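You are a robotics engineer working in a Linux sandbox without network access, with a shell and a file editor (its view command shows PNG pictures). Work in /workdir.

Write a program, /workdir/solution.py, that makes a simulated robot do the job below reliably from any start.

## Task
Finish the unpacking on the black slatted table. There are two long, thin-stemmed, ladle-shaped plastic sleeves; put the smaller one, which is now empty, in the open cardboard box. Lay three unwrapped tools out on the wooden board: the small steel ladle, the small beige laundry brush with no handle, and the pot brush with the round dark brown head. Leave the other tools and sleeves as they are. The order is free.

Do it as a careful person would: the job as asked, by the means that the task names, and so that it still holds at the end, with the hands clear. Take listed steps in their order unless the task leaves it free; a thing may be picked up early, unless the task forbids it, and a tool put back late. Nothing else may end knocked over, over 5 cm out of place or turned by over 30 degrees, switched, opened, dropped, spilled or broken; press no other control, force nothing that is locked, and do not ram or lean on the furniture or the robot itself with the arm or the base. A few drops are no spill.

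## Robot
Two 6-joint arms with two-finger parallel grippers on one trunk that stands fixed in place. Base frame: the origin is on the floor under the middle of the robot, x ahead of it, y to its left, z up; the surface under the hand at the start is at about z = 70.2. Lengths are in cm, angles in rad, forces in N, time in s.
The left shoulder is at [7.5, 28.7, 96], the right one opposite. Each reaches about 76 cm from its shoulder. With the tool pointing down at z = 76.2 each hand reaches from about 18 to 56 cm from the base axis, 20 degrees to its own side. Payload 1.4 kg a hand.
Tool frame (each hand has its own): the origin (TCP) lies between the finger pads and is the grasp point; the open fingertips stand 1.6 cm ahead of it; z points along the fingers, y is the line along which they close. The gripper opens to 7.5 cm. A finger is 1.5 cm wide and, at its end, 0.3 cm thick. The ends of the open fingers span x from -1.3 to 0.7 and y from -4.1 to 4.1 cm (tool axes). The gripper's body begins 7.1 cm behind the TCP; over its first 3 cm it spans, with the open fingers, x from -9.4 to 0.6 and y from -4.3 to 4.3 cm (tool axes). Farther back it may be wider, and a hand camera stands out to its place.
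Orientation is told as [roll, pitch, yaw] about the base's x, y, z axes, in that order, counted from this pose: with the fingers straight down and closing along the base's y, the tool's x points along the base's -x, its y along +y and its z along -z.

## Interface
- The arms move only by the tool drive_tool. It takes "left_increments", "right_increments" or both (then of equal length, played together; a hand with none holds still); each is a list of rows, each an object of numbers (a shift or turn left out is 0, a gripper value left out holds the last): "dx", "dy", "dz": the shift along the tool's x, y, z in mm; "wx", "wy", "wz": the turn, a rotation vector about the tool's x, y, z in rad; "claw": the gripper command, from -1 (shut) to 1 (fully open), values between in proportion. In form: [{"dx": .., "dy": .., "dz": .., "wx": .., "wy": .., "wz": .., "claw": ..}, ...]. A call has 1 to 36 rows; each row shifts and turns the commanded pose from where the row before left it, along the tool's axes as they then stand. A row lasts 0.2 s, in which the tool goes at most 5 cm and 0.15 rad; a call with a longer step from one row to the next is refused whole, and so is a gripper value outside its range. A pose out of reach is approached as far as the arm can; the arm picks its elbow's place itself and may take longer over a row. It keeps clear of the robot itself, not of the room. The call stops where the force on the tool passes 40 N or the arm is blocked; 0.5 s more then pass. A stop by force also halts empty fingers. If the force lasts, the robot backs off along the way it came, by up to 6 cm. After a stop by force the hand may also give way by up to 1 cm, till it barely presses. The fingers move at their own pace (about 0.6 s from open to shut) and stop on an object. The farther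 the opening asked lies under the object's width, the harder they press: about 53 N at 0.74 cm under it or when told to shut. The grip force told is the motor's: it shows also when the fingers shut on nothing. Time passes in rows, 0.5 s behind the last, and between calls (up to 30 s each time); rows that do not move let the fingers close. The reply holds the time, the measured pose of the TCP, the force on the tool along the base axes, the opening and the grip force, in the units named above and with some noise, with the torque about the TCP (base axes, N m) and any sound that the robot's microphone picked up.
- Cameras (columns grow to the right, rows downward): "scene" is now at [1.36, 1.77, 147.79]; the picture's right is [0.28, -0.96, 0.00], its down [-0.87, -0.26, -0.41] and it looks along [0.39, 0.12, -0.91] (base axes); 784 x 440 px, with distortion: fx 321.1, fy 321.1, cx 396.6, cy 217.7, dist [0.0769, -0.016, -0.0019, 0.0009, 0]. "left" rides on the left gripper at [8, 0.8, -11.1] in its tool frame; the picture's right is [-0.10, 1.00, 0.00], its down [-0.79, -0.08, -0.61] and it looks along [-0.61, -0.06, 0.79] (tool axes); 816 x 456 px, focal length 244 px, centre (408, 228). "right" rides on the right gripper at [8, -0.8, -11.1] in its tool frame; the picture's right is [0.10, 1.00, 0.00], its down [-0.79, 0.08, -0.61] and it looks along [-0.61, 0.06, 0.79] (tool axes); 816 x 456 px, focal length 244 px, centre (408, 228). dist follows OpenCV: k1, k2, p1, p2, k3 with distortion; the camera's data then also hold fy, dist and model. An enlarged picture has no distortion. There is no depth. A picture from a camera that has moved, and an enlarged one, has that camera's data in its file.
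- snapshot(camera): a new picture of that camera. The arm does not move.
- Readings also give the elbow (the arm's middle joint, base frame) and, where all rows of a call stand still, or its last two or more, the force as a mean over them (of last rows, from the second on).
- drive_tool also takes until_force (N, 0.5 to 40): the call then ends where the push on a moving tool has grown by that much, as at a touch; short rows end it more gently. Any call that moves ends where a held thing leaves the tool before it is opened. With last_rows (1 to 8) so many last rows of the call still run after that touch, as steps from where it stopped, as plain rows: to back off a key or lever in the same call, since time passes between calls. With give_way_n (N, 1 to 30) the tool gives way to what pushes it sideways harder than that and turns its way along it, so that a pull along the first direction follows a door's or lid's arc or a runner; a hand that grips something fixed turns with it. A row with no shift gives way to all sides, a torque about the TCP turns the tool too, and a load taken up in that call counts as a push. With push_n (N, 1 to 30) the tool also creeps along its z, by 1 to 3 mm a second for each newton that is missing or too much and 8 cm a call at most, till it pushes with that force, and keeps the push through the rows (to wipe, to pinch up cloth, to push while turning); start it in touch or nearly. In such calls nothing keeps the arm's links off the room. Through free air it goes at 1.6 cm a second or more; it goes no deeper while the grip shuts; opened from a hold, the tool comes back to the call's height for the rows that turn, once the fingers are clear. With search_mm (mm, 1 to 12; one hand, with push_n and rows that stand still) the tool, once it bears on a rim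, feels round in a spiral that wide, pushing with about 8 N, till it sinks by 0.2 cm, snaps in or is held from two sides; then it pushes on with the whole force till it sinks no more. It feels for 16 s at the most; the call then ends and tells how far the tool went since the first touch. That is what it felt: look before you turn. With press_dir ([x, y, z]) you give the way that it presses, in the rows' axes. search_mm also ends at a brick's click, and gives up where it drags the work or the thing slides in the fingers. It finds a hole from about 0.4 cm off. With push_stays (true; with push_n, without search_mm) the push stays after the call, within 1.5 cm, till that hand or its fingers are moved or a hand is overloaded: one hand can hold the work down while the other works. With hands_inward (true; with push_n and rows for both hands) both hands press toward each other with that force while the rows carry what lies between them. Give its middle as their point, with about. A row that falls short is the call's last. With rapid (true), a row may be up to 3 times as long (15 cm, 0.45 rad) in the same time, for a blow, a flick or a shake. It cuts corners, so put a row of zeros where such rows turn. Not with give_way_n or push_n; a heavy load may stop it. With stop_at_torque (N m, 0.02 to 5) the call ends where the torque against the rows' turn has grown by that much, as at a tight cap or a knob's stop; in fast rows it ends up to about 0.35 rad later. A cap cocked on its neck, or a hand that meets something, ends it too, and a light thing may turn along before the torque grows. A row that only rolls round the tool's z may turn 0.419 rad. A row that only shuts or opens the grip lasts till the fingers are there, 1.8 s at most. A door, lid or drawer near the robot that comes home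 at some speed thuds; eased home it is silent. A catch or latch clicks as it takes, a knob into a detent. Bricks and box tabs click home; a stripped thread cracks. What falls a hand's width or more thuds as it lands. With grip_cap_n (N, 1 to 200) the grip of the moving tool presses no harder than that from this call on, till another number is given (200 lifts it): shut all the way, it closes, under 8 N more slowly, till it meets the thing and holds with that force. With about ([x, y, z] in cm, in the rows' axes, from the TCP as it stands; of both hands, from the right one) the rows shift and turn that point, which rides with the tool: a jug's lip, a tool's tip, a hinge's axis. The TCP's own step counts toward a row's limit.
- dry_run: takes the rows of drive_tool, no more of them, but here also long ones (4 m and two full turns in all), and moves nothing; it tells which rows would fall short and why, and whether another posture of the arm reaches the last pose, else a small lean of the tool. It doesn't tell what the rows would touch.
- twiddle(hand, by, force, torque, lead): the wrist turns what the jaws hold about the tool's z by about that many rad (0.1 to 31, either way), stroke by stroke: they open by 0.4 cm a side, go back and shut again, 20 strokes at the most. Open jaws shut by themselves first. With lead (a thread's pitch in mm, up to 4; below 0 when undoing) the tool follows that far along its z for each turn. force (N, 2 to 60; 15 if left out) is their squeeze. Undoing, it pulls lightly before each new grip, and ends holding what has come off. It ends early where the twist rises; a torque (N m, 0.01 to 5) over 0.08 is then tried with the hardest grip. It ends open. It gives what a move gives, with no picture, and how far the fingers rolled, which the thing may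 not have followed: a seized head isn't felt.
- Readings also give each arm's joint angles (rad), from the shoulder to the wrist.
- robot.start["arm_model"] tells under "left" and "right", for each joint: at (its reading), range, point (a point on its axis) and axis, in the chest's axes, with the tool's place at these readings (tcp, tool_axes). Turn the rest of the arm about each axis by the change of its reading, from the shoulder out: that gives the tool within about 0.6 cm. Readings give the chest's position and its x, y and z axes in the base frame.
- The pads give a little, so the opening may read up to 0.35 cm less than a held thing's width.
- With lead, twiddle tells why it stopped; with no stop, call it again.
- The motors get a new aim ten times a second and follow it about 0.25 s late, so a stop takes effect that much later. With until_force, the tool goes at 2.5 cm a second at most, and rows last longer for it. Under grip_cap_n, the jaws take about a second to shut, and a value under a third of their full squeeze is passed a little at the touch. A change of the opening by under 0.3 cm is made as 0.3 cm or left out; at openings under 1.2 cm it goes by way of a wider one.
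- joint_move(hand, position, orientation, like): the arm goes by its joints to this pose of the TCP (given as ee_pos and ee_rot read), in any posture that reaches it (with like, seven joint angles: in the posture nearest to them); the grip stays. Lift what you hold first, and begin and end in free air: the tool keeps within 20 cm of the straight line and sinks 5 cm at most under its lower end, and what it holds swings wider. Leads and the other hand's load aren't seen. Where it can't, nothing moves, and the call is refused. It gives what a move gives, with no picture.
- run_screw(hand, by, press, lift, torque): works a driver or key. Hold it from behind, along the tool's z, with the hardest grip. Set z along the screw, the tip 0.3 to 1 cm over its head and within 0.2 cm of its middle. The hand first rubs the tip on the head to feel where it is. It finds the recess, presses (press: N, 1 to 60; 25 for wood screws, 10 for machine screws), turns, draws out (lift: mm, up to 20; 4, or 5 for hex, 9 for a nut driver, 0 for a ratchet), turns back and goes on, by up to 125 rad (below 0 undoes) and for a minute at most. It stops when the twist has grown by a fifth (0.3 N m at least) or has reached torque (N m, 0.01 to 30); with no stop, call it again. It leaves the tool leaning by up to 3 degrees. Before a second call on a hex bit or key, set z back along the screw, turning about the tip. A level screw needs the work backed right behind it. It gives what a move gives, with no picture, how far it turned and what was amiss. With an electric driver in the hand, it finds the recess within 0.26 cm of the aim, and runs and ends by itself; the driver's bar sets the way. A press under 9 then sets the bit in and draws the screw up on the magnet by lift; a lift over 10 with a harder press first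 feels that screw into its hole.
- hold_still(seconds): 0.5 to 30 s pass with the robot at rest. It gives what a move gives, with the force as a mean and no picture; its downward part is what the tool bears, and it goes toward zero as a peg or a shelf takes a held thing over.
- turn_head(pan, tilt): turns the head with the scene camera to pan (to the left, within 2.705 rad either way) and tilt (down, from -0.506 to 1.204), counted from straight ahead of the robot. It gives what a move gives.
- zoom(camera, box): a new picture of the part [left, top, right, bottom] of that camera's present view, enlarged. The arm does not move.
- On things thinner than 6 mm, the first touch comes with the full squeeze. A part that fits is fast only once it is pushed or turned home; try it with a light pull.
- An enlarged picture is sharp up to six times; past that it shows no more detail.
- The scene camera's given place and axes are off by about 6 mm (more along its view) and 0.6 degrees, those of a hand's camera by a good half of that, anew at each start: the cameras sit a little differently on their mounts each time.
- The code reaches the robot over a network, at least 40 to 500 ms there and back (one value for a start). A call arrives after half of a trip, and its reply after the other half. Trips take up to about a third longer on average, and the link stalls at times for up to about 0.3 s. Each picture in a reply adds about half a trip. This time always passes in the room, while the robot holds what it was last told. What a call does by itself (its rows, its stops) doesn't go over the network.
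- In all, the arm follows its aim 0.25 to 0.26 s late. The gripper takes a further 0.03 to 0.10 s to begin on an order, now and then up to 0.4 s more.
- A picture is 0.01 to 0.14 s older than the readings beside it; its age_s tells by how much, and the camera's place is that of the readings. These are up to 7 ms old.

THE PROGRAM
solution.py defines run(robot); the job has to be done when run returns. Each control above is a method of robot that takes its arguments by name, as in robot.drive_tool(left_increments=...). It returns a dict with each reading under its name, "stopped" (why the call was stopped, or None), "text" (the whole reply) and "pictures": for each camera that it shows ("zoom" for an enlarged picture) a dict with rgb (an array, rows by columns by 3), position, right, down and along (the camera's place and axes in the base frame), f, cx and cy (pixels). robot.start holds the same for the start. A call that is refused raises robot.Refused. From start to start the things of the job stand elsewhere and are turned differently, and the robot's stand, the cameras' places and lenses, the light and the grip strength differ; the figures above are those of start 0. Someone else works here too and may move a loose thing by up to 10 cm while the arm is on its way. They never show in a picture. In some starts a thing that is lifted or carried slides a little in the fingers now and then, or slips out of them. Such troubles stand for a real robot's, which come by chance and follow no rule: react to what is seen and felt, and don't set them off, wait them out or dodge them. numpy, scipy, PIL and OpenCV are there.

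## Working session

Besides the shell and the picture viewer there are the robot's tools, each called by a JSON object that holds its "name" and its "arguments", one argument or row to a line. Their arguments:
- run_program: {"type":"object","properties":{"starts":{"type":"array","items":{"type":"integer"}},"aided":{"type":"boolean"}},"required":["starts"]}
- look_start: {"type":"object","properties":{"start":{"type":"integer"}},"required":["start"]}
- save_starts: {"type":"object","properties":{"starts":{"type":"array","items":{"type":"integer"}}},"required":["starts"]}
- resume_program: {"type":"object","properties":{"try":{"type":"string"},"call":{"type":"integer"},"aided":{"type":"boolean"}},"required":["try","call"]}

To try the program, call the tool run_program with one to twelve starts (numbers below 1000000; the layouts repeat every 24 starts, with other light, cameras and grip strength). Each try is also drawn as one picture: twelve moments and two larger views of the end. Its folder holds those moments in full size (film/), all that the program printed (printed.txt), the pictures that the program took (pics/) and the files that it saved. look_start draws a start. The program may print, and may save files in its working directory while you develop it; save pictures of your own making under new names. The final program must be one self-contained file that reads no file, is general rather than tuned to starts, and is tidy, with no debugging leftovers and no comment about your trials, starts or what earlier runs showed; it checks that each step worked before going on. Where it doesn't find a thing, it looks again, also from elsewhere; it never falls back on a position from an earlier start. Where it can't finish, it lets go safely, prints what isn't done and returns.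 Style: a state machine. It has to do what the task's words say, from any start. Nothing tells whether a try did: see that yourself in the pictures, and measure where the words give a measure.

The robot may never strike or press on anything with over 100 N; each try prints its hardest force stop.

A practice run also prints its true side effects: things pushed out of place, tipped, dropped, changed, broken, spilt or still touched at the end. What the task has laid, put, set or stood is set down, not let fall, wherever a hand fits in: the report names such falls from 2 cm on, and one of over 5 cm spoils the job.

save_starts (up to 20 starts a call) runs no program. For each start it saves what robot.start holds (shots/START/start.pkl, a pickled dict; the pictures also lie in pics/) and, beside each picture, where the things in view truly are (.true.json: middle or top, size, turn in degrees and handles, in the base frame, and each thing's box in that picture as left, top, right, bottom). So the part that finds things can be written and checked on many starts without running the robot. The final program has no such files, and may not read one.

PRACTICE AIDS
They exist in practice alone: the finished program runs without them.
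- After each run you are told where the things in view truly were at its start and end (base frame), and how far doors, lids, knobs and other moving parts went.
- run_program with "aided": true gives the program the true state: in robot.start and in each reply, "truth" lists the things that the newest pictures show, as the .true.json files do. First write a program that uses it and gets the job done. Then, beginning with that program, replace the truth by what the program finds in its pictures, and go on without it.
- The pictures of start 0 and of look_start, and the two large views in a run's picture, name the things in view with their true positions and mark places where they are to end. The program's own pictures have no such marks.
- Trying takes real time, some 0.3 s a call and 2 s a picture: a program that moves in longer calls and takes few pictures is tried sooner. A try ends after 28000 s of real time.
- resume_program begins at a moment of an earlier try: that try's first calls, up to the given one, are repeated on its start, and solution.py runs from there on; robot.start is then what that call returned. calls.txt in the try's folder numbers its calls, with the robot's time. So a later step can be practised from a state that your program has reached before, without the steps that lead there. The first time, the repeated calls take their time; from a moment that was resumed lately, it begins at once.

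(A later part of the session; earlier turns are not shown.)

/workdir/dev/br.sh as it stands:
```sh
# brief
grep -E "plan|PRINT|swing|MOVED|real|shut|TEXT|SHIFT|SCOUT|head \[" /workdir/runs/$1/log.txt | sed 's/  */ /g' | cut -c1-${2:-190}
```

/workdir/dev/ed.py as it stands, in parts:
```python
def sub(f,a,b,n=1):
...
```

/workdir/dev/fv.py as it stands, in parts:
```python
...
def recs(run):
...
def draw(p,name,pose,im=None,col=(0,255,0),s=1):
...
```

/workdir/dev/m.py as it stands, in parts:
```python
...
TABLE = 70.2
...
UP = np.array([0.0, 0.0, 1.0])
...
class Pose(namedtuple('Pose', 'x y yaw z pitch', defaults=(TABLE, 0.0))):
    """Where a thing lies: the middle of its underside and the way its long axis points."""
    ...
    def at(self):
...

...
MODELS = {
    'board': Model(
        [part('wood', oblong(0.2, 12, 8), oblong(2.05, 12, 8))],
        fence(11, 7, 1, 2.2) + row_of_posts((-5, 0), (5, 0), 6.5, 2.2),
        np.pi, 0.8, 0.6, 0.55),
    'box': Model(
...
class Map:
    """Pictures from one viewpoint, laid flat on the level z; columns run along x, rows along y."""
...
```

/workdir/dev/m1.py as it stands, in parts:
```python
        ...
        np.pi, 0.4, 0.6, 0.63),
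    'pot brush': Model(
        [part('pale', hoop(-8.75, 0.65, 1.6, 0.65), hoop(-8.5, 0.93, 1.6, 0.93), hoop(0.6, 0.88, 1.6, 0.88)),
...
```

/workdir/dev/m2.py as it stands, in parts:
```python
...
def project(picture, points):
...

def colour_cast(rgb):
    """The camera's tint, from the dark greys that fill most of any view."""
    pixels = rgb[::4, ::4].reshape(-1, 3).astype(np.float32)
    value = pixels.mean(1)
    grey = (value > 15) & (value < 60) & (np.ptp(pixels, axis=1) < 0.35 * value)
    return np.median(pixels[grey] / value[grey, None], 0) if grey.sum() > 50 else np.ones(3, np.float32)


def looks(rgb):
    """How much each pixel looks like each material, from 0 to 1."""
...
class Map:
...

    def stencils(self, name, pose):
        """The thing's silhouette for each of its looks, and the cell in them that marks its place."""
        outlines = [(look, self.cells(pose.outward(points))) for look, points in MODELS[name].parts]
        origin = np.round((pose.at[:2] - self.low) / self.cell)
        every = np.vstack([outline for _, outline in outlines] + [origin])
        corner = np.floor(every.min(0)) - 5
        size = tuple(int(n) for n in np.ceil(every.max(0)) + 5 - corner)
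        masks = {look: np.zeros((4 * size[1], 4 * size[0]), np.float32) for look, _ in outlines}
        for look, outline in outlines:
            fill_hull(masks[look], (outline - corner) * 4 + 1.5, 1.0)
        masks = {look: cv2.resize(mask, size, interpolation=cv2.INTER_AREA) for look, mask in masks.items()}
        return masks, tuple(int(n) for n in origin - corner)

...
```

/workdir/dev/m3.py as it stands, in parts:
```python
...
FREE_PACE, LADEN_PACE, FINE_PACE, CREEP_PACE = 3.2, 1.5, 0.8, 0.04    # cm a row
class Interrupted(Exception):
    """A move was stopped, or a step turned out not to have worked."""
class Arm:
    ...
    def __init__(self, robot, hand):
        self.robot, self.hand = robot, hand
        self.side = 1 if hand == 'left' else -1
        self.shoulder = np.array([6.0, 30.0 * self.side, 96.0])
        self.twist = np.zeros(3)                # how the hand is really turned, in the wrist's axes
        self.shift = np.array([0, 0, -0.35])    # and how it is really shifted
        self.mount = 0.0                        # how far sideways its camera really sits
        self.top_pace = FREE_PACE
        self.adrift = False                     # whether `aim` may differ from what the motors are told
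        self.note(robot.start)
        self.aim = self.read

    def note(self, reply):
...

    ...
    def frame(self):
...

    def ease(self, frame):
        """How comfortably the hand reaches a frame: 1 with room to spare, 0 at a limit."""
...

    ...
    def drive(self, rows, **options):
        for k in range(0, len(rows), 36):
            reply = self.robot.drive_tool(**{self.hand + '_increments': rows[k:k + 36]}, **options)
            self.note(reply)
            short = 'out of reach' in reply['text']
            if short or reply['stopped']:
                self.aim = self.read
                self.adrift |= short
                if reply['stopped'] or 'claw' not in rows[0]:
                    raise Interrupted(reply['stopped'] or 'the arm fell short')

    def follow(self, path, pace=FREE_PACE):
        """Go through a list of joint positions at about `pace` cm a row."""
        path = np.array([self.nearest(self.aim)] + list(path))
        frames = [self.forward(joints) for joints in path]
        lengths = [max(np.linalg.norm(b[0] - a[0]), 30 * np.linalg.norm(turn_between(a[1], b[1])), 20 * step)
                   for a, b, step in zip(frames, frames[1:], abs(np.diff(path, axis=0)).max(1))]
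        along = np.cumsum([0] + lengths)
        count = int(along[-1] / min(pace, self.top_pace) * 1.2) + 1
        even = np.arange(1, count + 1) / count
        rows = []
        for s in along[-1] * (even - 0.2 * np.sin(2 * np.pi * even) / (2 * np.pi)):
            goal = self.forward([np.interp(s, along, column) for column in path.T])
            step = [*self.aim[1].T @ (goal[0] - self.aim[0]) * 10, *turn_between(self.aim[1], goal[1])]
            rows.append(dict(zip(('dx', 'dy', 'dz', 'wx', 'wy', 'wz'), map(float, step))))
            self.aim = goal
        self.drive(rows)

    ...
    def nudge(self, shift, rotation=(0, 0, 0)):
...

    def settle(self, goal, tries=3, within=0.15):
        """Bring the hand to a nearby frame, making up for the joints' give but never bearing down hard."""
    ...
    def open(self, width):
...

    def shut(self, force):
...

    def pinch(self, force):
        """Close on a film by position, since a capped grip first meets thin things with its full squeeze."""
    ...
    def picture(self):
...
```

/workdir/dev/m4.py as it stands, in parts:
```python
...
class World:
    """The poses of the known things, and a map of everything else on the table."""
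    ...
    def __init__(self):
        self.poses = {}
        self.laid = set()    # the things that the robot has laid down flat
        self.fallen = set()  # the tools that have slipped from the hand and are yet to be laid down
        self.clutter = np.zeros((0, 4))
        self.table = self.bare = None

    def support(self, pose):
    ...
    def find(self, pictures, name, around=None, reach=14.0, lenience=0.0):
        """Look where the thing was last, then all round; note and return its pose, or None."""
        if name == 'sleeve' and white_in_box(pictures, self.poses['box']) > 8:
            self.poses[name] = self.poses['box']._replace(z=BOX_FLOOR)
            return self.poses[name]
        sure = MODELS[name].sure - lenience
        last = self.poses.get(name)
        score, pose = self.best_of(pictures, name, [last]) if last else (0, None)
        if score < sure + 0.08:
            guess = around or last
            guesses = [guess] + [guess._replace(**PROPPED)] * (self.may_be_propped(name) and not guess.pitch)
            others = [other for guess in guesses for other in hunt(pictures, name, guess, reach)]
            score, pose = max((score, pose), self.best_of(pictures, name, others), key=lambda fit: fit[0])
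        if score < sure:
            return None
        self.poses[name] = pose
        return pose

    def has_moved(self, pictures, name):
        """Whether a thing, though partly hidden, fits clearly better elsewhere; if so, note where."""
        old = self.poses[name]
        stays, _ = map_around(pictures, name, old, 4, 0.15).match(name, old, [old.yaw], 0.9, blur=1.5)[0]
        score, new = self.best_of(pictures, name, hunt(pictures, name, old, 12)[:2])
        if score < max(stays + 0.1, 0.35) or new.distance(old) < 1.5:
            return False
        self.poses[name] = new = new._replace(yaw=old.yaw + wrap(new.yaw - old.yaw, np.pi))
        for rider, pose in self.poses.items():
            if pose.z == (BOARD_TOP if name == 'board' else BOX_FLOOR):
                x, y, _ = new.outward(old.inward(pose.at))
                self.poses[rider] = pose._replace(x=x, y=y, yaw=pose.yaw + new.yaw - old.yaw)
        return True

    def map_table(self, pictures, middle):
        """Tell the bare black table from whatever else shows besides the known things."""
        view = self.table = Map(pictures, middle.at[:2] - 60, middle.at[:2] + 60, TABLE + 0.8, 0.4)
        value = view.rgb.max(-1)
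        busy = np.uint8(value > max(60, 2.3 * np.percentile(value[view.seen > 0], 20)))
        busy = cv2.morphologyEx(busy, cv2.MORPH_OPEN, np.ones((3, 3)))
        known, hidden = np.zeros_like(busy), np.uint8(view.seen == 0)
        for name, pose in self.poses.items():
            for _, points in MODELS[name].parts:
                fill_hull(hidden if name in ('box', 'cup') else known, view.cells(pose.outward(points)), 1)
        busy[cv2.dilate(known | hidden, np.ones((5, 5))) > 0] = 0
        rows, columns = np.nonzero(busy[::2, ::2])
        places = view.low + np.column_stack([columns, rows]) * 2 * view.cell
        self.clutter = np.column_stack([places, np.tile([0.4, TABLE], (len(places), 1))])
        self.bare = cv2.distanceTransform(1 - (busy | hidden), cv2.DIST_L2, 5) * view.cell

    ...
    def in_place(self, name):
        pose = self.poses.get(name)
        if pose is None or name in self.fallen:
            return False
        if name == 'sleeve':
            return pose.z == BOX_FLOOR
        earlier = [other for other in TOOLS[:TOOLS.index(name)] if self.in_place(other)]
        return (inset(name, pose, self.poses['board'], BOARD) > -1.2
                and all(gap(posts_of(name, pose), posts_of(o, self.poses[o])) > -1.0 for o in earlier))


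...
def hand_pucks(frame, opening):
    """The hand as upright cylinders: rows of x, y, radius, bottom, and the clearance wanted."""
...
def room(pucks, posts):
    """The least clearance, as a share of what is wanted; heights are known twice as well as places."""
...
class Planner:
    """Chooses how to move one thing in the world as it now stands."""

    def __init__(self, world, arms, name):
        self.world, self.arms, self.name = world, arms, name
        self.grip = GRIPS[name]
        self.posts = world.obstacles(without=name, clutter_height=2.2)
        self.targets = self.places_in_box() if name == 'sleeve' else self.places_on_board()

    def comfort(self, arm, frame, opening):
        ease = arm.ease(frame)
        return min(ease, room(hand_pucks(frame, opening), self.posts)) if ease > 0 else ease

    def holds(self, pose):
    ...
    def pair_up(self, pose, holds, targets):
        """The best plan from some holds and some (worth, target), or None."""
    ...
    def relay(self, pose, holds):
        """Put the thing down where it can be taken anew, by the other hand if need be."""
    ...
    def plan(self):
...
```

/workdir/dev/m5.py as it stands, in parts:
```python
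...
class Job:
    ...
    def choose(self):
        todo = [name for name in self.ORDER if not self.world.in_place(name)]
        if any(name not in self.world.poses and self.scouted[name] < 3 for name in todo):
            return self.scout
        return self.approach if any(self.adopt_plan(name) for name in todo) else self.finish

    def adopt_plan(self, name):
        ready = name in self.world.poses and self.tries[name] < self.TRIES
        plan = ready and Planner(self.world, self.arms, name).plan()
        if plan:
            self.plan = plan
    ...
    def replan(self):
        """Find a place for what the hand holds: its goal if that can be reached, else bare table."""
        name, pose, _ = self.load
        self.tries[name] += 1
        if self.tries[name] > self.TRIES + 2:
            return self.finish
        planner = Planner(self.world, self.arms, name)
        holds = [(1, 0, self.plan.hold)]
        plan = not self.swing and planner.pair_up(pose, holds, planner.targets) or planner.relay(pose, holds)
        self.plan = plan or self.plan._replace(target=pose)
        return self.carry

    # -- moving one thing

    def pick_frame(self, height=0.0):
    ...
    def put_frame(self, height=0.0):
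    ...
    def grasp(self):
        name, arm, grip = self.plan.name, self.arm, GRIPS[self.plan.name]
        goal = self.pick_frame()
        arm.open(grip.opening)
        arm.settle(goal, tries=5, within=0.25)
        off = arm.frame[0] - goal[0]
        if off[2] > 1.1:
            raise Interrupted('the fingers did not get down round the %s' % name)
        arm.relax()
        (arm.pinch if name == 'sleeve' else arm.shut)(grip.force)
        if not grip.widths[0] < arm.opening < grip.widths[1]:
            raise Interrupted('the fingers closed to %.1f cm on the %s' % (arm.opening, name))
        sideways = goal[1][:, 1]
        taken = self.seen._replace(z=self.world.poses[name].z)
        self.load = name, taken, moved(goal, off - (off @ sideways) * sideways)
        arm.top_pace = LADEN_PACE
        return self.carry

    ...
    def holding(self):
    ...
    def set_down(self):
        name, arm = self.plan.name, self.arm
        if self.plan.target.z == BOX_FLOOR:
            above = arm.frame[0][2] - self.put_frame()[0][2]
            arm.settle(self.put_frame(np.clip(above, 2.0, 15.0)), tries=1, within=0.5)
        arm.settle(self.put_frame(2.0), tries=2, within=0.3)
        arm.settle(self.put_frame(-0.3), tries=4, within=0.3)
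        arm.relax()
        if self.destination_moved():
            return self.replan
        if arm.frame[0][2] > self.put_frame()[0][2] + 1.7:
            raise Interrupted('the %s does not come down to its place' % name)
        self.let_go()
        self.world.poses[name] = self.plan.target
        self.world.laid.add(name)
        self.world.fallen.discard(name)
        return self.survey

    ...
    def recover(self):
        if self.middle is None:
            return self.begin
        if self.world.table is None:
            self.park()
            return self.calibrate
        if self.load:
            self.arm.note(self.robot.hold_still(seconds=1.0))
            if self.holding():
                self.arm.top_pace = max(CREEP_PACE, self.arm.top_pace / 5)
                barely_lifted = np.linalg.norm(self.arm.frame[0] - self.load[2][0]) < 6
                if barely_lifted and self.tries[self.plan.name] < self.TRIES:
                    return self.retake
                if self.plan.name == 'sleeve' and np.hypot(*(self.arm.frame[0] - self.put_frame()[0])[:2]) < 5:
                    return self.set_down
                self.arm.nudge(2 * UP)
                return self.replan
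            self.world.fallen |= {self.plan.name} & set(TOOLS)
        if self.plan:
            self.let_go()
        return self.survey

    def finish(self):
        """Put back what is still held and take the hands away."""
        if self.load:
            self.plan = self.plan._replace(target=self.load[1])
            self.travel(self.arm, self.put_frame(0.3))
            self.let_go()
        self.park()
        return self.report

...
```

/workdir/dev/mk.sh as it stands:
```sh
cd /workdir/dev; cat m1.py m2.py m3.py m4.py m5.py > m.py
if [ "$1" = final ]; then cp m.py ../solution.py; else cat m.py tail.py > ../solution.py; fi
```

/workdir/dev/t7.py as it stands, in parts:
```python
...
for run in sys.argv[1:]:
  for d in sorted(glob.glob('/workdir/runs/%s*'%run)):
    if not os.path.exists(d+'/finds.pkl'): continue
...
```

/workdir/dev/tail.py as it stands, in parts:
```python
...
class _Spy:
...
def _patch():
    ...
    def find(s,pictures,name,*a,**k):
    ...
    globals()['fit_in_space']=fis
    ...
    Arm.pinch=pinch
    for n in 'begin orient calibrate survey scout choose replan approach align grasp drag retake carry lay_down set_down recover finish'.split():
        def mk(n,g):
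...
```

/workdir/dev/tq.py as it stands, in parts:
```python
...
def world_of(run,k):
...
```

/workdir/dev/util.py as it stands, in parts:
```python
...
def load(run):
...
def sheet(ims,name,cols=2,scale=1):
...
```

```bash
cd /workdir/dev && cp m1.py bak41_m1.py && for k in 2 3 4 5; do cp m$k.py bak41_m$k.py; done; cat ed.py; python3 - <<'E'
from ed import sub
sub('m4.py','''        busy = np.uint8(value > max(60, 2.3 * np.percentile(value[view.seen > 0], 20)))
        busy = cv2.morphologyEx(busy, cv2.MORPH_OPEN, np.ones((3, 3)))
''','''        bright = value > max(60, 2.3 * np.percentile(value[view.seen > 0], 20))
        busy = cv2.morphologyEx(np.uint8(bright & ~view.sheen(bright)), cv2.MORPH_OPEN, np.ones((3, 3)))
''')
sub('m2.py','''    def stencils(self, name, pose):''','''    def sheen(self, bright):
        """The cells that the largest dark stretch fades into without an edge: glare on the table."""
        value = np.log(cv2.medianBlur(self.rgb.max(-1), 5) + 10)
        smooth = (cv2.morphologyEx(value, cv2.MORPH_GRADIENT, np.ones((3, 3))) < 0.25) & (self.seen > 0)
        patches = cv2.connectedComponents(np.uint8(smooth), connectivity=4)[1]
        return patches == np.bincount(patches[smooth & ~bright], minlength=1).argmax()

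    def stencils(self, name, pose):''')
E
sh mk.sh; cat > t10.py <<'E'
from tq import *
from util import sheet
import os
ims=[]; seen=set()
for f in sorted(glob.glob('/workdir/runs/*/finds.pkl'))[::-1]:
    run=f.split('/')[-2]; s=run.split('start')[1]
    if s in seen: continue
    try:
        P,pic=recs(run); k=[i for i,r in enumerate(P) if r['name']=='pot brush' and len(r.get('pics',[]))==5 and r['found']][0]
    except Exception as e: continue
    seen.add(s); w=world_of(run,k); v=w.table
    im=np.uint8(255*(np.clip(v.rgb,0,255)/255)**.7); value=v.rgb.max(-1); bright=value>max(60,2.3*np.percentile(value[v.seen>0],20)); sh=v.sheen(bright)
    im[sh&bright]=(0,255,0); im[w.bare==0]=im[w.bare==0]//2+np.uint8([120,0,0])
    im=im[:,40:].copy(); cv2.putText(im,s,(2,20),0,.7,(255,255,0),2); ims.append(im)
sheet(ims,'a',6); print(len(ims))
E
python3 t10.py
```

```text
def sub(f,a,b,n=1):
    s=open(f).read(); assert s.count(a)>=1,(f,a); open(f,'w').write(s.replace(a,b,n))
26
```

View /workdir/pics/a.png

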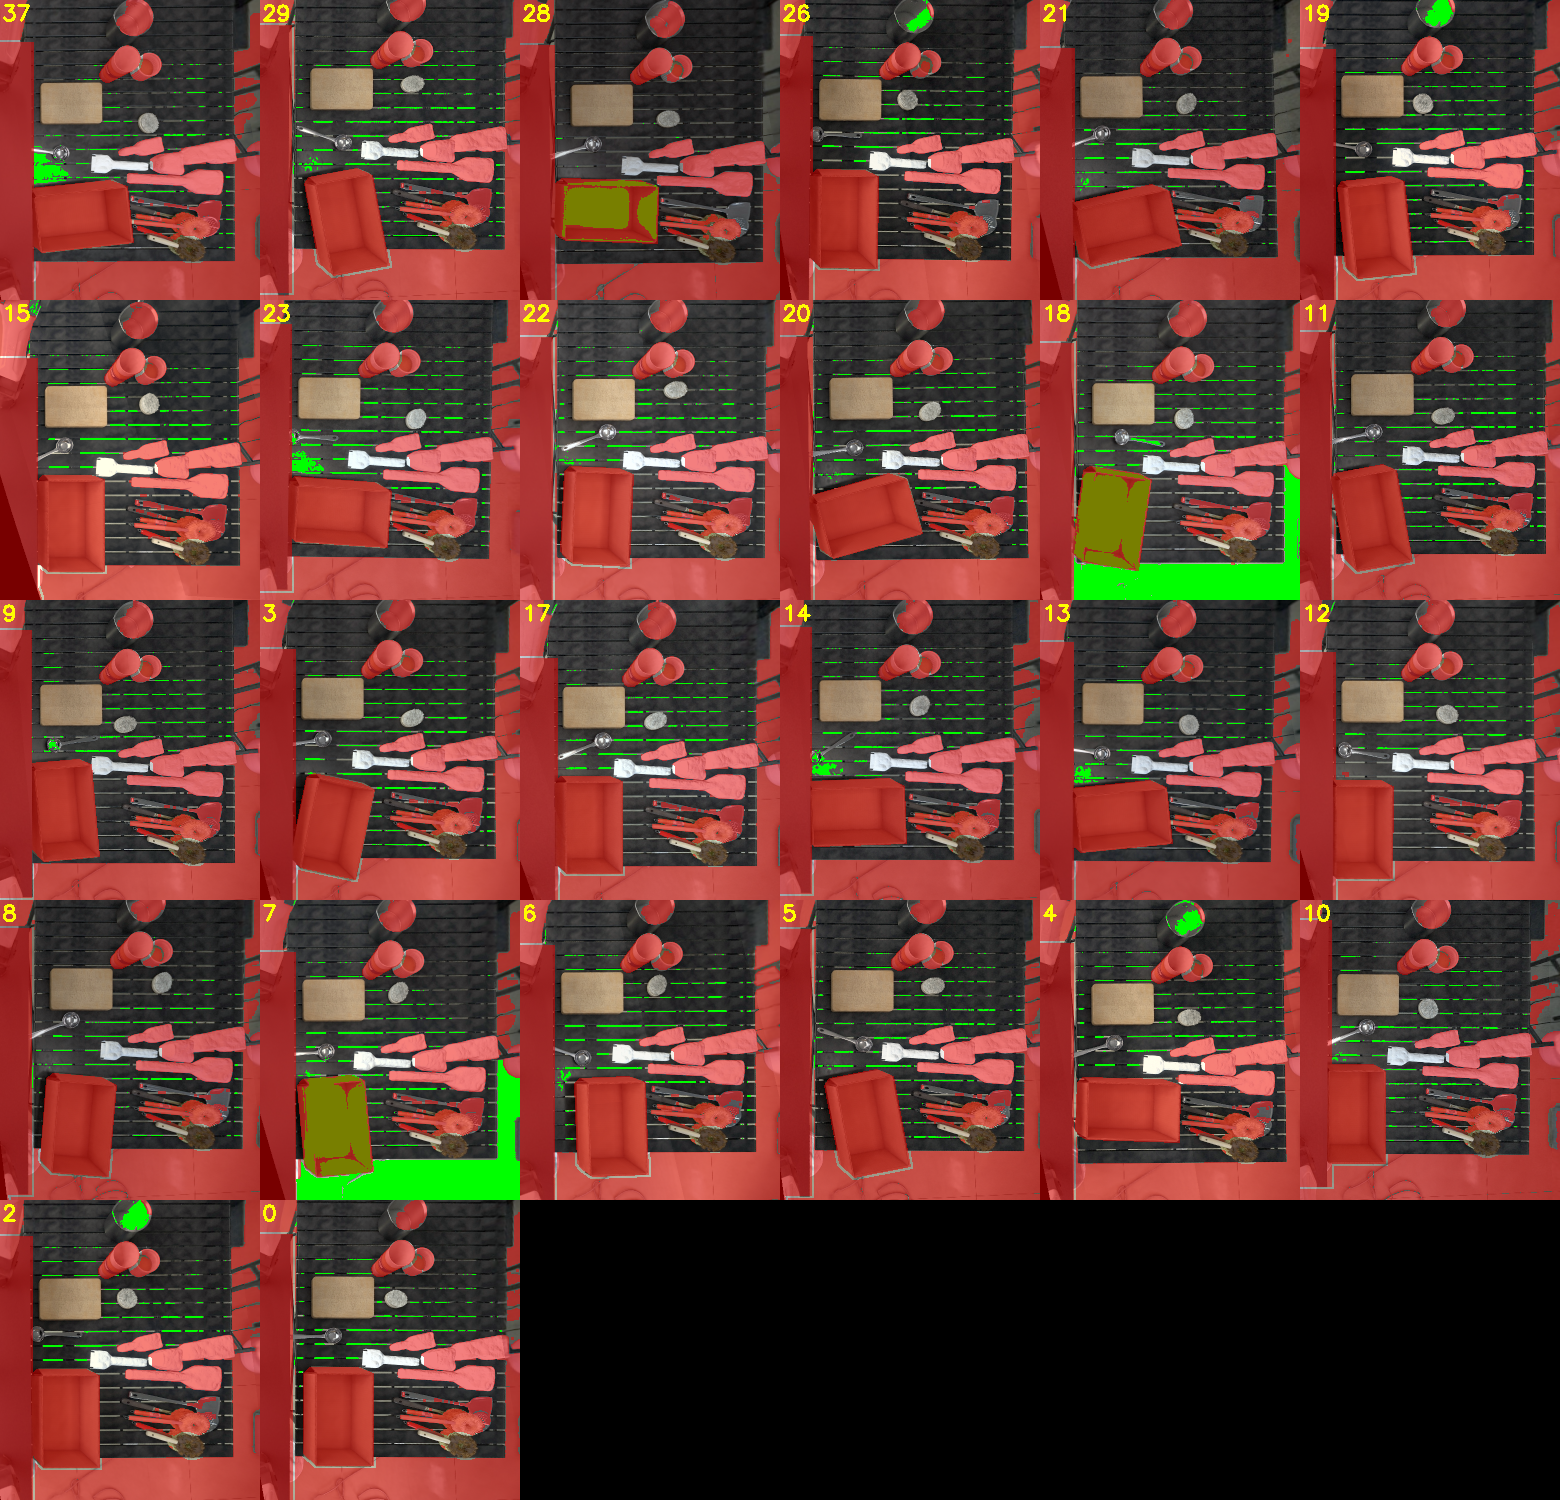

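```bash
cd /workdir/dev && python3 - <<'E'
from ed import sub
sub('m2.py','''        """The cells that the largest dark stretch fades into without an edge: glare on the table."""
        value = np.log(cv2.medianBlur(self.rgb.max(-1), 5) + 10)
        smooth = (cv2.morphologyEx(value, cv2.MORPH_GRADIENT, np.ones((3, 3))) < 0.25) & (self.seen > 0)
''','''        """Glare on the table: steeply viewed grey cells that the largest dark stretch fades into."""
        value = np.log(cv2.medianBlur(self.rgb.max(-1), 5) + 10)
        smooth = cv2.morphologyEx(value, cv2.MORPH_GRADIENT, np.ones((3, 3))) < 0.25
        offsets = np.moveaxis(np.indices(value.shape)[::-1], 0, -1) * self.cell + self.low - self.eye[:2]
        steep = np.linalg.norm(offsets, axis=-1) < 0.6 * (self.eye[2] - self.z)
        smooth &= steep & (self.seen > 0) & (self.looks['wood'] < 0.2)
''')
# crumpled sleeve
sub('m2.py','''def colour_cast(rgb):''','''def blotted(picture, points, radius):
    """The same picture with balls about these points marked as not to be looked at."""
    clear = picture['clear'].copy()
    sizes = picture['f'] * radius / np.linalg.norm(points - picture['position'], axis=1)
    for pixel, size in zip(np.round(project(picture, points)).astype(int).tolist(), sizes):
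        cv2.circle(clear, pixel, int(size) + 1, 0, -1)
    return {**picture, 'clear': clear}


def colour_cast(rgb):''')
sub('m4.py','''        self.clutter = np.zeros((0, 4))
''','''        self.clutter = np.zeros((0, 4))
        self.not_sleeve = None    # once the sleeve may be crumpled: the clutter as it was before
''')
sub('m4.py','''        sure = MODELS[name].sure - lenience
''','''        sure = MODELS[name].sure - lenience
        if name == 'sleeve' and self.not_sleeve is not None:
            pictures, sure = [blotted(picture, self.not_sleeve, 0.7) for picture in pictures], 0.33
''')
sub('m4.py','''    def has_moved(self''','''    def expect_crumpled_sleeve(self):
        if self.not_sleeve is None:
            self.not_sleeve = self.clutter[:, [0, 1, 3]] + 0.8 * UP

    def has_moved(self''')
sub('m5.py','''        (arm.pinch if name == 'sleeve' else arm.shut)(grip.force)
''','''        if name == 'sleeve':
            self.world.expect_crumpled_sleeve()
            arm.pinch(grip.force)
        else:
            arm.shut(grip.force)
''')
# slip alarms
sub('m3.py','''                self.adrift |= short
                if reply['stopped'] or 'claw' not in rows[0]:
                    raise Interrupted(reply['stopped'] or 'the arm fell short')
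''','''                self.adrift |= short
                self.jammed = bool(reply['stopped']) and 'left the tool' not in reply['stopped']
                if self.jammed or 'claw' not in rows[0]:
                    raise Interrupted(reply['stopped'] or 'the arm fell short')
''')
sub('m3.py','''        self.note(robot.start)
''','''        self.jammed = False                     # whether its last stop was by force
        self.note(robot.start)
''')
sub('m5.py','''            if self.holding():
                self.arm.top_pace = max(CREEP_PACE, self.arm.top_pace / 5)
                barely_lifted = np.linalg.norm(self.arm.frame[0] - self.load[2][0]) < 6
                if barely_lifted and self.tries[self.plan.name] < self.TRIES:
                    return self.retake
                if self.plan.name == 'sleeve' and np.hypot(*(self.arm.frame[0] - self.put_frame()[0])[:2]) < 5:
                    return self.set_down
                self.arm.nudge(2 * UP)
                return self.replan
''','''            if self.holding():
                return self.go_on
''')
sub('m5.py','''    def finish(self):''','''    def go_on(self):
        """Carry on after a stop with the thing still in the hand; more slowly if it met with force."""
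        name, arm = self.plan.name, self.arm
        jammed, arm.jammed = arm.jammed, False
        if jammed:
            arm.top_pace = max(CREEP_PACE, arm.top_pace / 5)
        barely_lifted = np.linalg.norm(arm.frame[0] - self.load[2][0]) < 6
        if barely_lifted and self.tries[name] < self.TRIES and (jammed or name != 'sleeve'):
            return self.retake
        if name == 'sleeve' and np.hypot(*(arm.frame[0] - self.put_frame()[0])[:2]) < 5:
            return self.set_down
        arm.nudge(2 * UP)
        return self.replan

    def finish(self):''')
sub('m5.py','''        arm.settle(self.put_frame(-0.3), tries=4, within=0.3)
''','''        arm.settle(self.put_frame(0.6 if name == 'sleeve' else -0.3), tries=4, within=0.3)
''')
sub('m5.py','''self.put_frame()[0][2] + 1.7:''','''self.put_frame()[0][2] + (2.5 if name == 'sleeve' else 1.7):''')
sub('tail.py','lay_down set_down recover finish','lay_down set_down recover go_on finish')
E
sh mk.sh; python3 t9.py 041_start37 20 ladle | tail -1; cat > t12.py <<'E'
from tq import *
from util import sheet
import json
w=world_of('041_start26',42); w.expect_crumpled_sleeve(); P,pic=recs('041_start26'); ims=[]
b0=World.best_of
def bo(s,*a): r=b0(s,*a); print('  score %.2f'%r[0],np.round(r[1],2)); return r
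World.best_of=bo
ps=[pic(p) for p in P[48]['pics']]; t=time.time(); print(w.find(ps,'sleeve',Pose(52,-5,0),55),time.time()-t)
ims.append(draw(ps[3],'sleeve',w.poses['sleeve'])); found=w.poses.pop('sleeve'); print(w.find(ps,'sleeve',Pose(52,-5,0),55))
for k in (52,53,54,55,56,57,58,59):
    p=pic(P[k]['pics'][0]); w.poses.pop('sleeve',0); r=w.find([p],'sleeve',Pose(*p['position'][:2],0),30); print(k,r)
for n in ('153','155'):
    d=json.load(open(f'../runs/044_start26/pics/{n}_right.json')); p={k:np.array(v) if isinstance(v,list) else v for k,v in d.items()}
    p['rgb']=cv2.imread(f'../runs/044_start26/pics/{n}_right.png')[:,:,::-1].copy(); p['clear']=np.full(p['rgb'].shape[:2],255,np.uint8); p['clear'][230:]=0;p['cast']=colour_cast(p['rgb']); print({k:v for k,v in d.items() if k in('position','f')})
    w.poses['sleeve']=found; r=w.find([p],'sleeve',lenience=.12); print(r)
    if r: ims.append(draw(p,'sleeve',r))
sheet(ims,'a',2)
E
python3 t12.py
```

```text
9  right merit 0.88 place 2.2 head 0 lean -20 -> 35.7 -23.0 -7 72.4
  score 0.50 [57.56 -1.75 -0.07 70.2   0.  ]
Pose(x=np.float64(57.55567059382307), y=np.float64(-1.7530340891532958), yaw=np.float64(-0.06953292519943277), z=70.2, pitch=0.0) 0.38158273696899414
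  score 0.50 [57.6  -1.7  -0.05 70.2   0.  ]
Pose(x=np.float64(57.6), y=np.float64(-1.6999999999999997), yaw=np.float64(-0.05235987755982974), z=70.2, pitch=0.0)
  score 0.21 [19.39 63.1   1.23 70.2   0.  ]
52 None
  score 0.19 [29.93 57.8  -1.44 70.2   0.  ]
53 None
  score 0.13 [52.13 36.68  0.   70.2   0.  ]
54 None
  score 0.21 [15.4  -9.93 -1.54 70.2   0.  ]
55 None
  score 0.34 [ 15.32 -72.8   -1.54  70.2    0.  ]
56 Pose(x=np.float64(15.321404647258062), y=np.float64(-72.79973406338412), yaw=np.float64(-1.5407320146596433), z=70.2, pitch=0.0)
  score 0.21 [ 52.41 -42.66   3.12  70.2    0.  ]
57 None
  score 0.11 [44.71 -6.73 -2.15 70.2   0.  ]
58 None
  score 0.15 [42.   -3.42 -2.82 70.2   0.  ]
59 None
{'position': [41.48, -4.41, 83.65], 'f': 243.6}
  score 0.45 [56.96 -3.   -0.12 70.2   0.  ]
Pose(x=np.float64(56.95567059382307), y=np.float64(-3.003034089153296), yaw=np.float64(-0.12189280275926295), z=70.2, pitch=0.0)
{'position': [41.66, -4.33, 91.78], 'f': 243.6}
  score 0.47 [56.06 -2.65 -0.1  70.2   0.  ]
Pose(x=np.float64(56.05567059382307), y=np.float64(-2.6530340891532957), yaw=np.float64(-0.10443951023931941), z=70.2, pitch=0.0)
```

```bash
cd /workdir/dev && python3 - <<'E'
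from ed import sub
sub('m4.py','for picture in pictures], 0.33','for picture in pictures], 0.38')
sub('m4.py','''    """Chooses how to move one thing in the world as it now stands."""

    def __init__(self, world, arms, name):
        self.world, self.arms, self.name = world, arms, name
''','''    """Chooses how to move one thing in the world as it now stands; `daring` gives up some margin."""

    def __init__(self, world, arms, name, daring=0.0):
        self.world, self.arms, self.name, self.daring = world, arms, name, daring
''')
sub('m4.py','''        ease = arm.ease(frame)
        return min(ease, room(hand_pucks(frame, opening), self.posts)) if ease > 0 else ease
''','''        ease = arm.ease(frame) + self.daring
        return min(ease, room(hand_pucks(frame, opening), self.posts) + 2 * self.daring) if ease > 0 else ease
''')
sub('m5.py','''        return self.approach if any(self.adopt_plan(name) for name in todo) else self.finish

    def adopt_plan(self, name):
        ready = name in self.world.poses and self.tries[name] < self.TRIES
        plan = ready and Planner(self.world, self.arms, name).plan()
''','''        planned = any(self.adopt_plan(name, daring) for daring in (0.0, 0.3) for name in todo)
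        return self.approach if planned else self.finish

    def adopt_plan(self, name, daring=0.0):
        ready = name in self.world.poses and self.tries[name] < self.TRIES
        plan = ready and Planner(self.world, self.arms, name, daring).plan()
''')
sub('m5.py','''        planner = Planner(self.world, self.arms, name)
        holds = [(1, 0, self.plan.hold)]
        plan = not self.swing and planner.pair_up(pose, holds, planner.targets) or planner.relay(pose, holds)
        self.plan = plan or self.plan._replace(target=pose)
        return self.carry
''','''        holds = [(1, 0, self.plan.hold)]
        planners = (Planner(self.world, self.arms, name, daring) for daring in (0.0, 0.3))
        plans = (not self.swing and planner.pair_up(pose, holds, planner.targets) or planner.relay(pose, holds)
                 for planner in planners)
        self.plan = next(filter(None, plans), self.plan._replace(target=pose))
        return self.carry
''')
E
sh mk.sh; python3 t9.py 041_start37 20 ladle | tail -1
```

```text
9  right merit 0.88 place 2.2 head 0 lean -20 -> 35.7 -23.0 -7 72.4
```

{"name": "run_program", "arguments": {
  "starts": [26,37,30,31,32,33,34,35,36,38,39,41],
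  "aided": true
}}

```text
start 26: the program ran to its end; ended at 432 s after 221 calls; force stops 0; side effects: none; picture: runs/045_start26/film.png
truly, at the start (base frame, cm): sauce ladle sleeve middle [54.9, -3.5, 70.9]; dispatch carton middle [29.7, 16.8, 76.7], turned -90.0 degrees; sauce ladle middle [29.5, -14.2, 70.8], turned 180.0 degrees; wooden board middle [35.0, -28.0, 71.3], turned 0.0 degrees; laundry brush middle [57.7, -28.2, 71.4], turned -120.0 degrees; coir pot brush middle [72.7, 27.1, 74.6], turned 16.0 degrees; paper cup middle [50.5, -40.0, 75.8], turned -90.0 degrees
truly, at the end (base frame, cm): sauce ladle sleeve middle [29.4, 18.3, 71.8]; dispatch carton middle [29.7, 16.8, 76.7], turned -90.0 degrees; sauce ladle middle [34.3, -22.5, 73.0], turned -174.0 degrees; wooden board middle [35.0, -28.0, 71.3], turned 0.0 degrees; laundry brush middle [32.9, -27.7, 73.6], turned 154.0 degrees; coir pot brush middle [39.3, -31.6, 74.0], turned 17.0 degrees
Done: the sleeve is in the box, the tools on the board.

start 37: the program ran to its end; ended at 371 s after 174 calls; force stops 0; side effects: none; picture: runs/045_start37/film.png
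truly, at the start (base frame, cm): sauce ladle sleeve middle [54.9, -3.5, 70.9]; dispatch carton middle [34.4, 15.0, 76.7], turned -6.0 degrees; sauce ladle middle [23.3, -9.3, 70.6], turned 9.0 degrees; wooden board middle [35.0, -28.0, 71.3], turned 0.0 degrees; laundry brush middle [65.5, -20.0, 71.4], turned 67.0 degrees; coir pot brush middle [72.7, 27.1, 74.6], turned 16.0 degrees; paper cup middle [50.5, -40.0, 75.8], turned -90.0 degrees
truly, at the end (base frame, cm): sauce ladle sleeve middle [37.2, 13.7, 71.7]; dispatch carton middle [34.4, 15.0, 76.7], turned -6.0 degrees; sauce ladle middle [35.9, -23.0, 73.0], turned -7.0 degrees; wooden board middle [35.0, -28.0, 71.3], turned 0.0 degrees; laundry brush middle [28.0, -28.0, 73.6], turned 77.0 degrees; coir pot brush middle [35.5, -32.6, 74.0], turned 13.0 degrees; paper cup middle [50.5, -40.0, 75.8], turned -90.0 degrees
Done: the sleeve is in the box, the tools on the board.

start 30: the program ran to its end; ended at 341 s after 172 calls; force stops 0; side effects: none; picture: runs/045_start30/film.png
truly, at the start (base frame, cm): sauce ladle sleeve middle [54.9, -8.5, 70.9]; dispatch carton middle [38.6, 17.6, 76.7], turned 88.0 degrees; sauce ladle middle [23.8, -9.9, 70.6], turned 20.0 degrees; wooden board middle [35.0, -33.0, 71.3], turned 0.0 degrees; laundry brush middle [60.6, -35.8, 71.4], turned -75.0 degrees; coir pot brush middle [72.7, 22.1, 74.6], turned 16.0 degrees; paper cup middle [50.5, -45.0, 75.8], turned -90.0 degrees
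truly, at the end (base frame, cm): sauce ladle sleeve middle [38.4, 20.2, 71.7]; dispatch carton middle [38.6, 17.6, 76.7], turned 88.0 degrees; sauce ladle middle [36.4, -27.9, 73.0], turned -6.0 degrees; wooden board middle [35.0, -33.0, 71.3], turned 0.0 degrees; laundry brush middle [27.3, -33.6, 73.6], turned -72.0 degrees; coir pot brush middle [38.4, -37.4, 74.0], turned 14.0 degrees; paper cup middle [50.5, -45.0, 75.8], turned -90.0 degrees
Done: the sleeve is in the box, the tools on the board.

start 31: the program ran to its end; ended at 521 s after 232 calls; force stops 0; side effects: none; picture: runs/045_start31/film.png
truly, at the start (base frame, cm): sauce ladle sleeve middle [54.9, -8.5, 70.9]; dispatch carton middle [31.8, 14.6, 76.7], turned -95.0 degrees; sauce ladle middle [24.1, -12.3, 70.6], turned -3.0 degrees; wooden board middle [35.0, -33.0, 71.3], turned 0.0 degrees; laundry brush middle [60.6, -35.8, 71.4], turned -68.0 degrees; coir pot brush middle [72.7, 22.1, 74.6], turned 16.0 degrees; paper cup middle [50.5, -45.0, 75.8], turned -90.0 degrees
truly, at the end (base frame, cm): sauce ladle sleeve middle [33.7, 13.3, 71.9]; dispatch carton middle [31.8, 14.6, 76.7], turned -95.0 degrees; sauce ladle middle [35.9, -28.2, 73.0], turned -7.0 degrees; wooden board middle [35.0, -33.0, 71.3], turned 0.0 degrees; laundry brush middle [27.9, -33.4, 73.6], turned -100.0 degrees; coir pot brush middle [37.9, -37.5, 74.0], turned 14.0 degrees; paper cup middle [50.5, -45.0, 75.8], turned -90.0 degrees
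Done: the sleeve is in the box, the tools on the board.

start 32: the program ran to its end; ended at 462 s after 256 calls; force stops 0; side effects: none; picture: runs/045_start32/film.png
truly, at the start (base frame, cm): sauce ladle sleeve middle [59.9, -3.5, 70.9]; dispatch carton middle [35.1, 22.7, 76.7], turned -85.0 degrees; sauce ladle middle [28.7, -12.9, 70.6], turned -22.0 degrees; wooden board middle [40.0, -28.0, 71.3], turned 0.0 degrees; laundry brush middle [71.9, -30.7, 71.4], turned 102.0 degrees; coir pot brush middle [77.7, 27.1, 74.6], turned 16.0 degrees; paper cup middle [55.5, -40.0, 75.8], turned -90.0 degrees
truly, at the end (base frame, cm): sauce ladle sleeve middle [35.4, 25.3, 71.7]; dispatch carton middle [35.1, 22.7, 76.7], turned -85.0 degrees; sauce ladle middle [40.6, -22.9, 73.0], turned -7.0 degrees; wooden board middle [40.0, -28.0, 71.3], turned 0.0 degrees; laundry brush middle [33.5, -27.7, 73.6], turned -157.0 degrees; coir pot brush middle [39.0, -32.0, 74.0], turned 14.0 degrees
Interrupted in carry: stopped in row 14 (right hand): the held thing left the tool; the commanded pose is now the measured one
Done: the sleeve is in the box, the tools on the board.

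start 33: the program ran to its end; ended at 354 s after 179 calls; force stops 0; side effects: none; picture: runs/045_start33/film.png
truly, at the start (base frame, cm): sauce ladle sleeve middle [54.9, 1.5, 70.9]; dispatch carton middle [28.2, 16.5, 76.7], turned -95.0 degrees; sauce ladle middle [35.5, -8.4, 70.8], turned 171.0 degrees; wooden board middle [35.0, -23.0, 71.3], turned 0.0 degrees; laundry brush middle [56.4, -15.2, 71.4], turned 170.0 degrees; coir pot brush middle [72.7, 32.1, 74.6], turned 16.0 degrees; paper cup middle [50.5, -35.0, 75.8], turned -90.0 degrees
truly, at the end (base frame, cm): sauce ladle sleeve middle [29.6, 17.0, 71.9]; dispatch carton middle [28.2, 16.5, 76.7], turned -95.0 degrees; sauce ladle middle [35.0, -27.1, 73.0], turned 174.0 degrees; wooden board middle [35.0, -23.0, 71.3], turned 0.0 degrees; laundry brush middle [33.6, -22.1, 73.6], turned 168.0 degrees; coir pot brush middle [38.9, -17.9, 74.0], turned -13.0 degrees
Done: the sleeve is in the box, the tools on the board.

start 34: the program ran to its end; ended at 322 s after 155 calls; force stops 0; side effects: none; picture: runs/045_start34/film.png
truly, at the start (base frame, cm): sauce ladle sleeve middle [54.9, 1.5, 70.9]; dispatch carton middle [26.9, 21.6, 76.7], turned 90.0 degrees; sauce ladle middle [27.4, -7.2, 70.8], turned -23.0 degrees; wooden board middle [35.0, -23.0, 71.3], turned 0.0 degrees; laundry brush middle [58.9, -17.7, 71.4], turned -113.0 degrees; coir pot brush middle [72.7, 32.1, 74.6], turned 16.0 degrees; paper cup middle [50.5, -35.0, 75.8], turned -90.0 degrees; burnt milk pan middle [57.0, -60.0, 75.1], turned -80.0 degrees; oil dish middle [63.5, -36.5, 72.5], turned -90.0 degrees
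truly, at the end (base frame, cm): sauce ladle sleeve middle [27.7, 21.9, 71.9]; dispatch carton middle [26.9, 21.6, 76.7], turned 90.0 degrees; sauce ladle middle [36.0, -17.7, 73.0], turned -7.0 degrees; wooden board middle [35.0, -23.0, 71.3], turned 0.0 degrees; laundry brush middle [28.6, -23.4, 73.6], turned 166.0 degrees; coir pot brush middle [40.1, -23.9, 74.0], turned -36.0 degrees
Done: the sleeve is in the box, the tools on the board.

start 35: the program ran to its end; ended at 368 s after 181 calls; force stops 0; side effects: none; picture: runs/045_start35/film.png
truly, at the start (base frame, cm): sauce ladle sleeve middle [59.9, -3.5, 70.9]; dispatch carton middle [32.2, 18.0, 76.7], turned 80.0 degrees; sauce ladle middle [28.8, -11.6, 70.6], turned -13.0 degrees; wooden board middle [40.0, -28.0, 71.3], turned 0.0 degrees; laundry brush middle [63.9, -19.6, 71.4], turned 174.0 degrees
truly, at the end (base frame, cm): sauce ladle sleeve middle [30.3, 20.9, 72.0]; dispatch carton middle [32.2, 18.0, 76.7], turned 80.0 degrees; sauce ladle middle [37.9, -27.7, 73.0], turned 37.0 degrees; wooden board middle [40.0, -28.0, 71.3], turned 0.0 degrees; laundry brush middle [32.8, -24.0, 73.6], turned 140.0 degrees; coir pot brush middle [42.9, -31.8, 74.0], turned 16.0 degrees
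Done: the sleeve is in the box, the tools on the board.

start 36: the program ran to its end; ended at 372 s after 197 calls; force stops 0; side effects: none; picture: runs/045_start36/film.png
truly, at the start (base frame, cm): sauce ladle sleeve middle [54.9, -8.5, 70.9]; dispatch carton middle [26.9, 15.4, 76.7], turned -90.0 degrees; sauce ladle middle [31.5, -12.8, 70.8], turned -174.0 degrees; wooden board middle [35.0, -33.0, 71.3], turned 0.0 degrees; laundry brush middle [64.7, -28.0, 71.4], turned 41.0 degrees; coir pot brush middle [72.7, 22.1, 74.6], turned 16.0 degrees; paper cup middle [50.5, -45.0, 75.8], turned -90.0 degrees; flat brush sleeve middle [62.8, -15.0, 71.0]; oil dish middle [63.5, -46.5, 72.5], turned -90.0 degrees; red-handled pot brush middle [70.6, 20.1, 71.6], turned 21.0 degrees; nylon pot brush middle [69.8, 14.8, 73.9], turned 4.0 degrees; skimmer middle [74.2, 12.2, 71.3], turned 15.0 degrees; sisal pot brush middle [70.8, 13.4, 71.9], turned 9.0 degrees; burnt milk pan middle [57.0, -70.0, 75.1], turned -80.0 degrees; laundry brush sleeve middle [72.3, -8.9, 71.8]
truly, at the end (base frame, cm): sauce ladle sleeve middle [27.4, 15.8, 71.9]; dispatch carton middle [26.9, 15.4, 76.7], turned -90.0 degrees; sauce ladle middle [34.6, -27.4, 73.0], turned -173.0 degrees; wooden board middle [35.0, -33.0, 71.3], turned 0.0 degrees; laundry brush middle [32.8, -32.6, 73.6], turned -26.0 degrees; coir pot brush middle [38.8, -37.5, 74.0], turned 15.0 degrees; paper cup middle [50.5, -45.0, 75.8], turned -90.0 degrees
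Done: the sleeve is in the box, the tools on the board.

start 38: the program ran to its end; ended at 393 s after 215 calls; force stops 0; side effects: none; picture: runs/045_start38/film.png
truly, at the start (base frame, cm): sauce ladle sleeve middle [54.9, 1.5, 70.9]; dispatch carton middle [33.1, 18.9, 76.7], turned -2.0 degrees; sauce ladle middle [28.1, -4.6, 70.8], turned 149.0 degrees; wooden board middle [35.0, -23.0, 71.3], turned 0.0 degrees; laundry brush middle [62.5, -21.0, 71.4], turned -68.0 degrees; coir pot brush middle [72.7, 32.1, 74.6], turned 16.0 degrees; paper cup middle [50.5, -35.0, 75.8], turned -90.0 degrees; oil dish middle [63.5, -36.5, 72.5], turned -90.0 degrees; burnt milk pan middle [57.0, -60.0, 75.1], turned -80.0 degrees
truly, at the end (base frame, cm): sauce ladle sleeve middle [34.0, 20.8, 71.8]; dispatch carton middle [33.1, 18.9, 76.7], turned -2.0 degrees; sauce ladle middle [34.9, -18.1, 73.0], turned -174.0 degrees; wooden board middle [35.0, -23.0, 71.3], turned 0.0 degrees; laundry brush middle [33.7, -23.5, 73.6], turned -9.0 degrees; coir pot brush middle [39.3, -27.5, 74.0], turned 14.0 degrees
Done: the sleeve is in the box, the tools on the board.

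start 39: the program ran to its end; ended at 693 s after 340 calls; force stops 0; side effects: none; picture: runs/045_start39/film.png
truly, at the start (base frame, cm): sauce ladle sleeve middle [54.9, -8.5, 70.9]; dispatch carton middle [29.7, 11.8, 76.7], turned -90.0 degrees; sauce ladle middle [23.5, -14.1, 70.6], turned -26.0 degrees; wooden board middle [35.0, -33.0, 71.3], turned 0.0 degrees; laundry brush middle [64.0, -34.0, 71.4], turned 79.0 degrees; coir pot brush middle [72.7, 22.1, 74.6], turned 16.0 degrees; paper cup middle [50.5, -45.0, 75.8], turned -90.0 degrees
truly, at the end (base frame, cm): sauce ladle sleeve middle [30.1, 11.7, 71.8]; dispatch carton middle [29.7, 11.8, 76.7], turned -90.0 degrees; sauce ladle middle [35.6, -28.4, 73.0], turned -6.0 degrees; wooden board middle [34.5, -32.9, 71.3], turned 1.0 degrees; laundry brush middle [70.5, -36.9, 71.4], turned 91.0 degrees; coir pot brush middle [34.6, -37.5, 74.0], turned 16.0 degrees; paper cup middle [50.5, -45.0, 75.8], turned -90.0 degrees
Not done: laundry brush.

start 41: the program ran to its end; ended at 332 s after 178 calls; force stops 0; side effects: none; picture: runs/045_start41/film.png
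truly, at the start (base frame, cm): sauce ladle sleeve middle [54.9, -8.5, 70.9]; dispatch carton middle [29.7, 11.8, 76.7], turned -90.0 degrees; sauce ladle middle [31.1, -17.0, 70.8], turned -21.0 degrees; wooden board middle [35.0, -33.0, 71.3], turned 0.0 degrees; laundry brush middle [59.4, -27.6, 71.4], turned -21.0 degrees; coir pot brush middle [72.7, 22.1, 74.6], turned 16.0 degrees; paper cup middle [50.5, -45.0, 75.8], turned -90.0 degrees
truly, at the end (base frame, cm): sauce ladle sleeve middle [30.6, 11.6, 71.8]; dispatch carton middle [29.7, 11.8, 76.7], turned -90.0 degrees; sauce ladle middle [36.6, -28.1, 73.0], turned -5.0 degrees; wooden board middle [35.0, -33.0, 71.3], turned 0.0 degrees; laundry brush middle [27.5, -33.5, 73.6], turned -101.0 degrees; coir pot brush middle [37.6, -36.8, 74.0], turned 14.0 degrees; paper cup middle [50.5, -45.0, 75.8], turned -90.0 degrees
Done: the sleeve is in the box, the tools on the board.
```

```bash
cd /workdir/dev && sh br.sh 045_start39 170 | tail -n +2; cat > ends.py <<'E'
# end state of each start of a run, from the last survey's zooms: ends.py runprefix
import sys,glob,json,cv2,numpy as np
from util import sheet
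from m import *
ims=[]
for d in sorted(sum((glob.glob('/workdir/runs/%s*'%a) for a in sys.argv[1:]),[]),key=lambda d:(d.split('/')[-1][:3],int(d.split('start')[1]))):
    fs=sorted(glob.glob(d+'/pics/*_zoom.png'))[-4:]; ps=[]
    for f in [sorted(glob.glob(d+'/pics/*_scene.png'))[-1]]+fs:
        p={k:np.array(v) if isinstance(v,list) else v for k,v in json.load(open(f[:-3]+'json')).items()}
        p['rgb']=cv2.imread(f)[:,:,::-1].copy(); p['clear']=np.full(p['rgb'].shape[:2],255,np.uint8); p['cast']=np.ones(3,np.float32); ps.append(p)
    far=abs(np.arctan2(*ps[0]['along'][1::-1]))>.5
    v=Map(ps,np.array([5,-100]) if far else np.array([18,-52]),np.array([100,0]) if far else np.array([88,48]),TABLE+2,.2)
    im=np.uint8(255*(np.clip(v.rgb,0,255)/255)**.7); im=cv2.resize(np.ascontiguousarray(im.transpose(1,0,2)[::-1,::-1]),(500,350),interpolation=cv2.INTER_AREA)
    cv2.putText(im,d.split('start')[1],(4,24),0,.8,(255,255,0),2); ims.append(im)
sheet(ims,'a',3)
E
python3 ends.py 045
```

```text
 21 37.5 plan laundry brush drag right merit 0.90 place 0.0 head -80 lean 28 -> [58.0 -29.0 77.2 70.2] cpu 1.2
 27 83.6 plan laundry brush drag right merit 0.44 place 0.0 head -83 lean 50 -> [58.0 -29.0 79.2 70.2] cpu 2.8
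 52 124.4 plan laundry brush drag right merit 0.56 place 0.0 head -86 lean 50 -> [58.0 -29.0 82.3 70.2] cpu 1.1
 71 166.2 SHIFT wooden board [-0.5 0.1 0.0] [57.69, -29.15, 72.86] [17.3, 58.73, 101.23]
 79 175.8 plan laundry brush drag right merit 0.69 place 0.0 head -86 lean 46 -> [58.0 -29.0 82.3 70.2] cpu 1.1
108 230.6 plan laundry brush drag right merit 0.64 place 0.0 head -97 lean 46 -> [56.0 -33.0 91.3 70.2] cpu 1.2
135 282.6 plan laundry brush drag right merit 0.75 place 0.0 head -101 lean 46 -> [60.0 -31.0 108.3 70.2] cpu 1.3
162 333.7 plan laundry brush drag right merit 0.84 place 0.0 head -102 lean 46 -> [60.0 -33.0 108.3 70.2] cpu 1.3
190 384.5 plan laundry brush drag right merit 0.84 place 0.0 head -102 lean 46 -> [60.0 -33.0 108.3 70.2] cpu 1.1
215 431.9 plan ladle right merit 0.88 place 2.2 head 0 lean -20 -> [35.0 -28.5 -5.9 72.4] cpu 0.3
226 458.2 shut 1.66
241 484.4 plan sleeve right merit 0.76 place -2.0 head 0 lean 10 -> [30.2 12.8 75.9 70.8] cpu 0.0
263 526.5 shut pinch 0.18 2.9
280 565.5 plan pot brush left merit 1.46 place -3.5 head 0 lean 46 -> [38.0 -17.0 0.0 70.2] cpu 0.9
295 596.5 shut 1.81
298 611.6 swing#105 [0.0 -3.5] true tilt 1
310 634.9 plan pot brush right merit 0.99 place -3.5 head 0 lean 10 -> [34.2 -37.9 15.3 72.4] cpu 0.4
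324 661.7 shut 1.81
327 671.2 swing#116 [0.0 -3.5] true tilt 2
340 690.5 PRINT Not done: laundry brush.
340 690.5 real 1148 s
```

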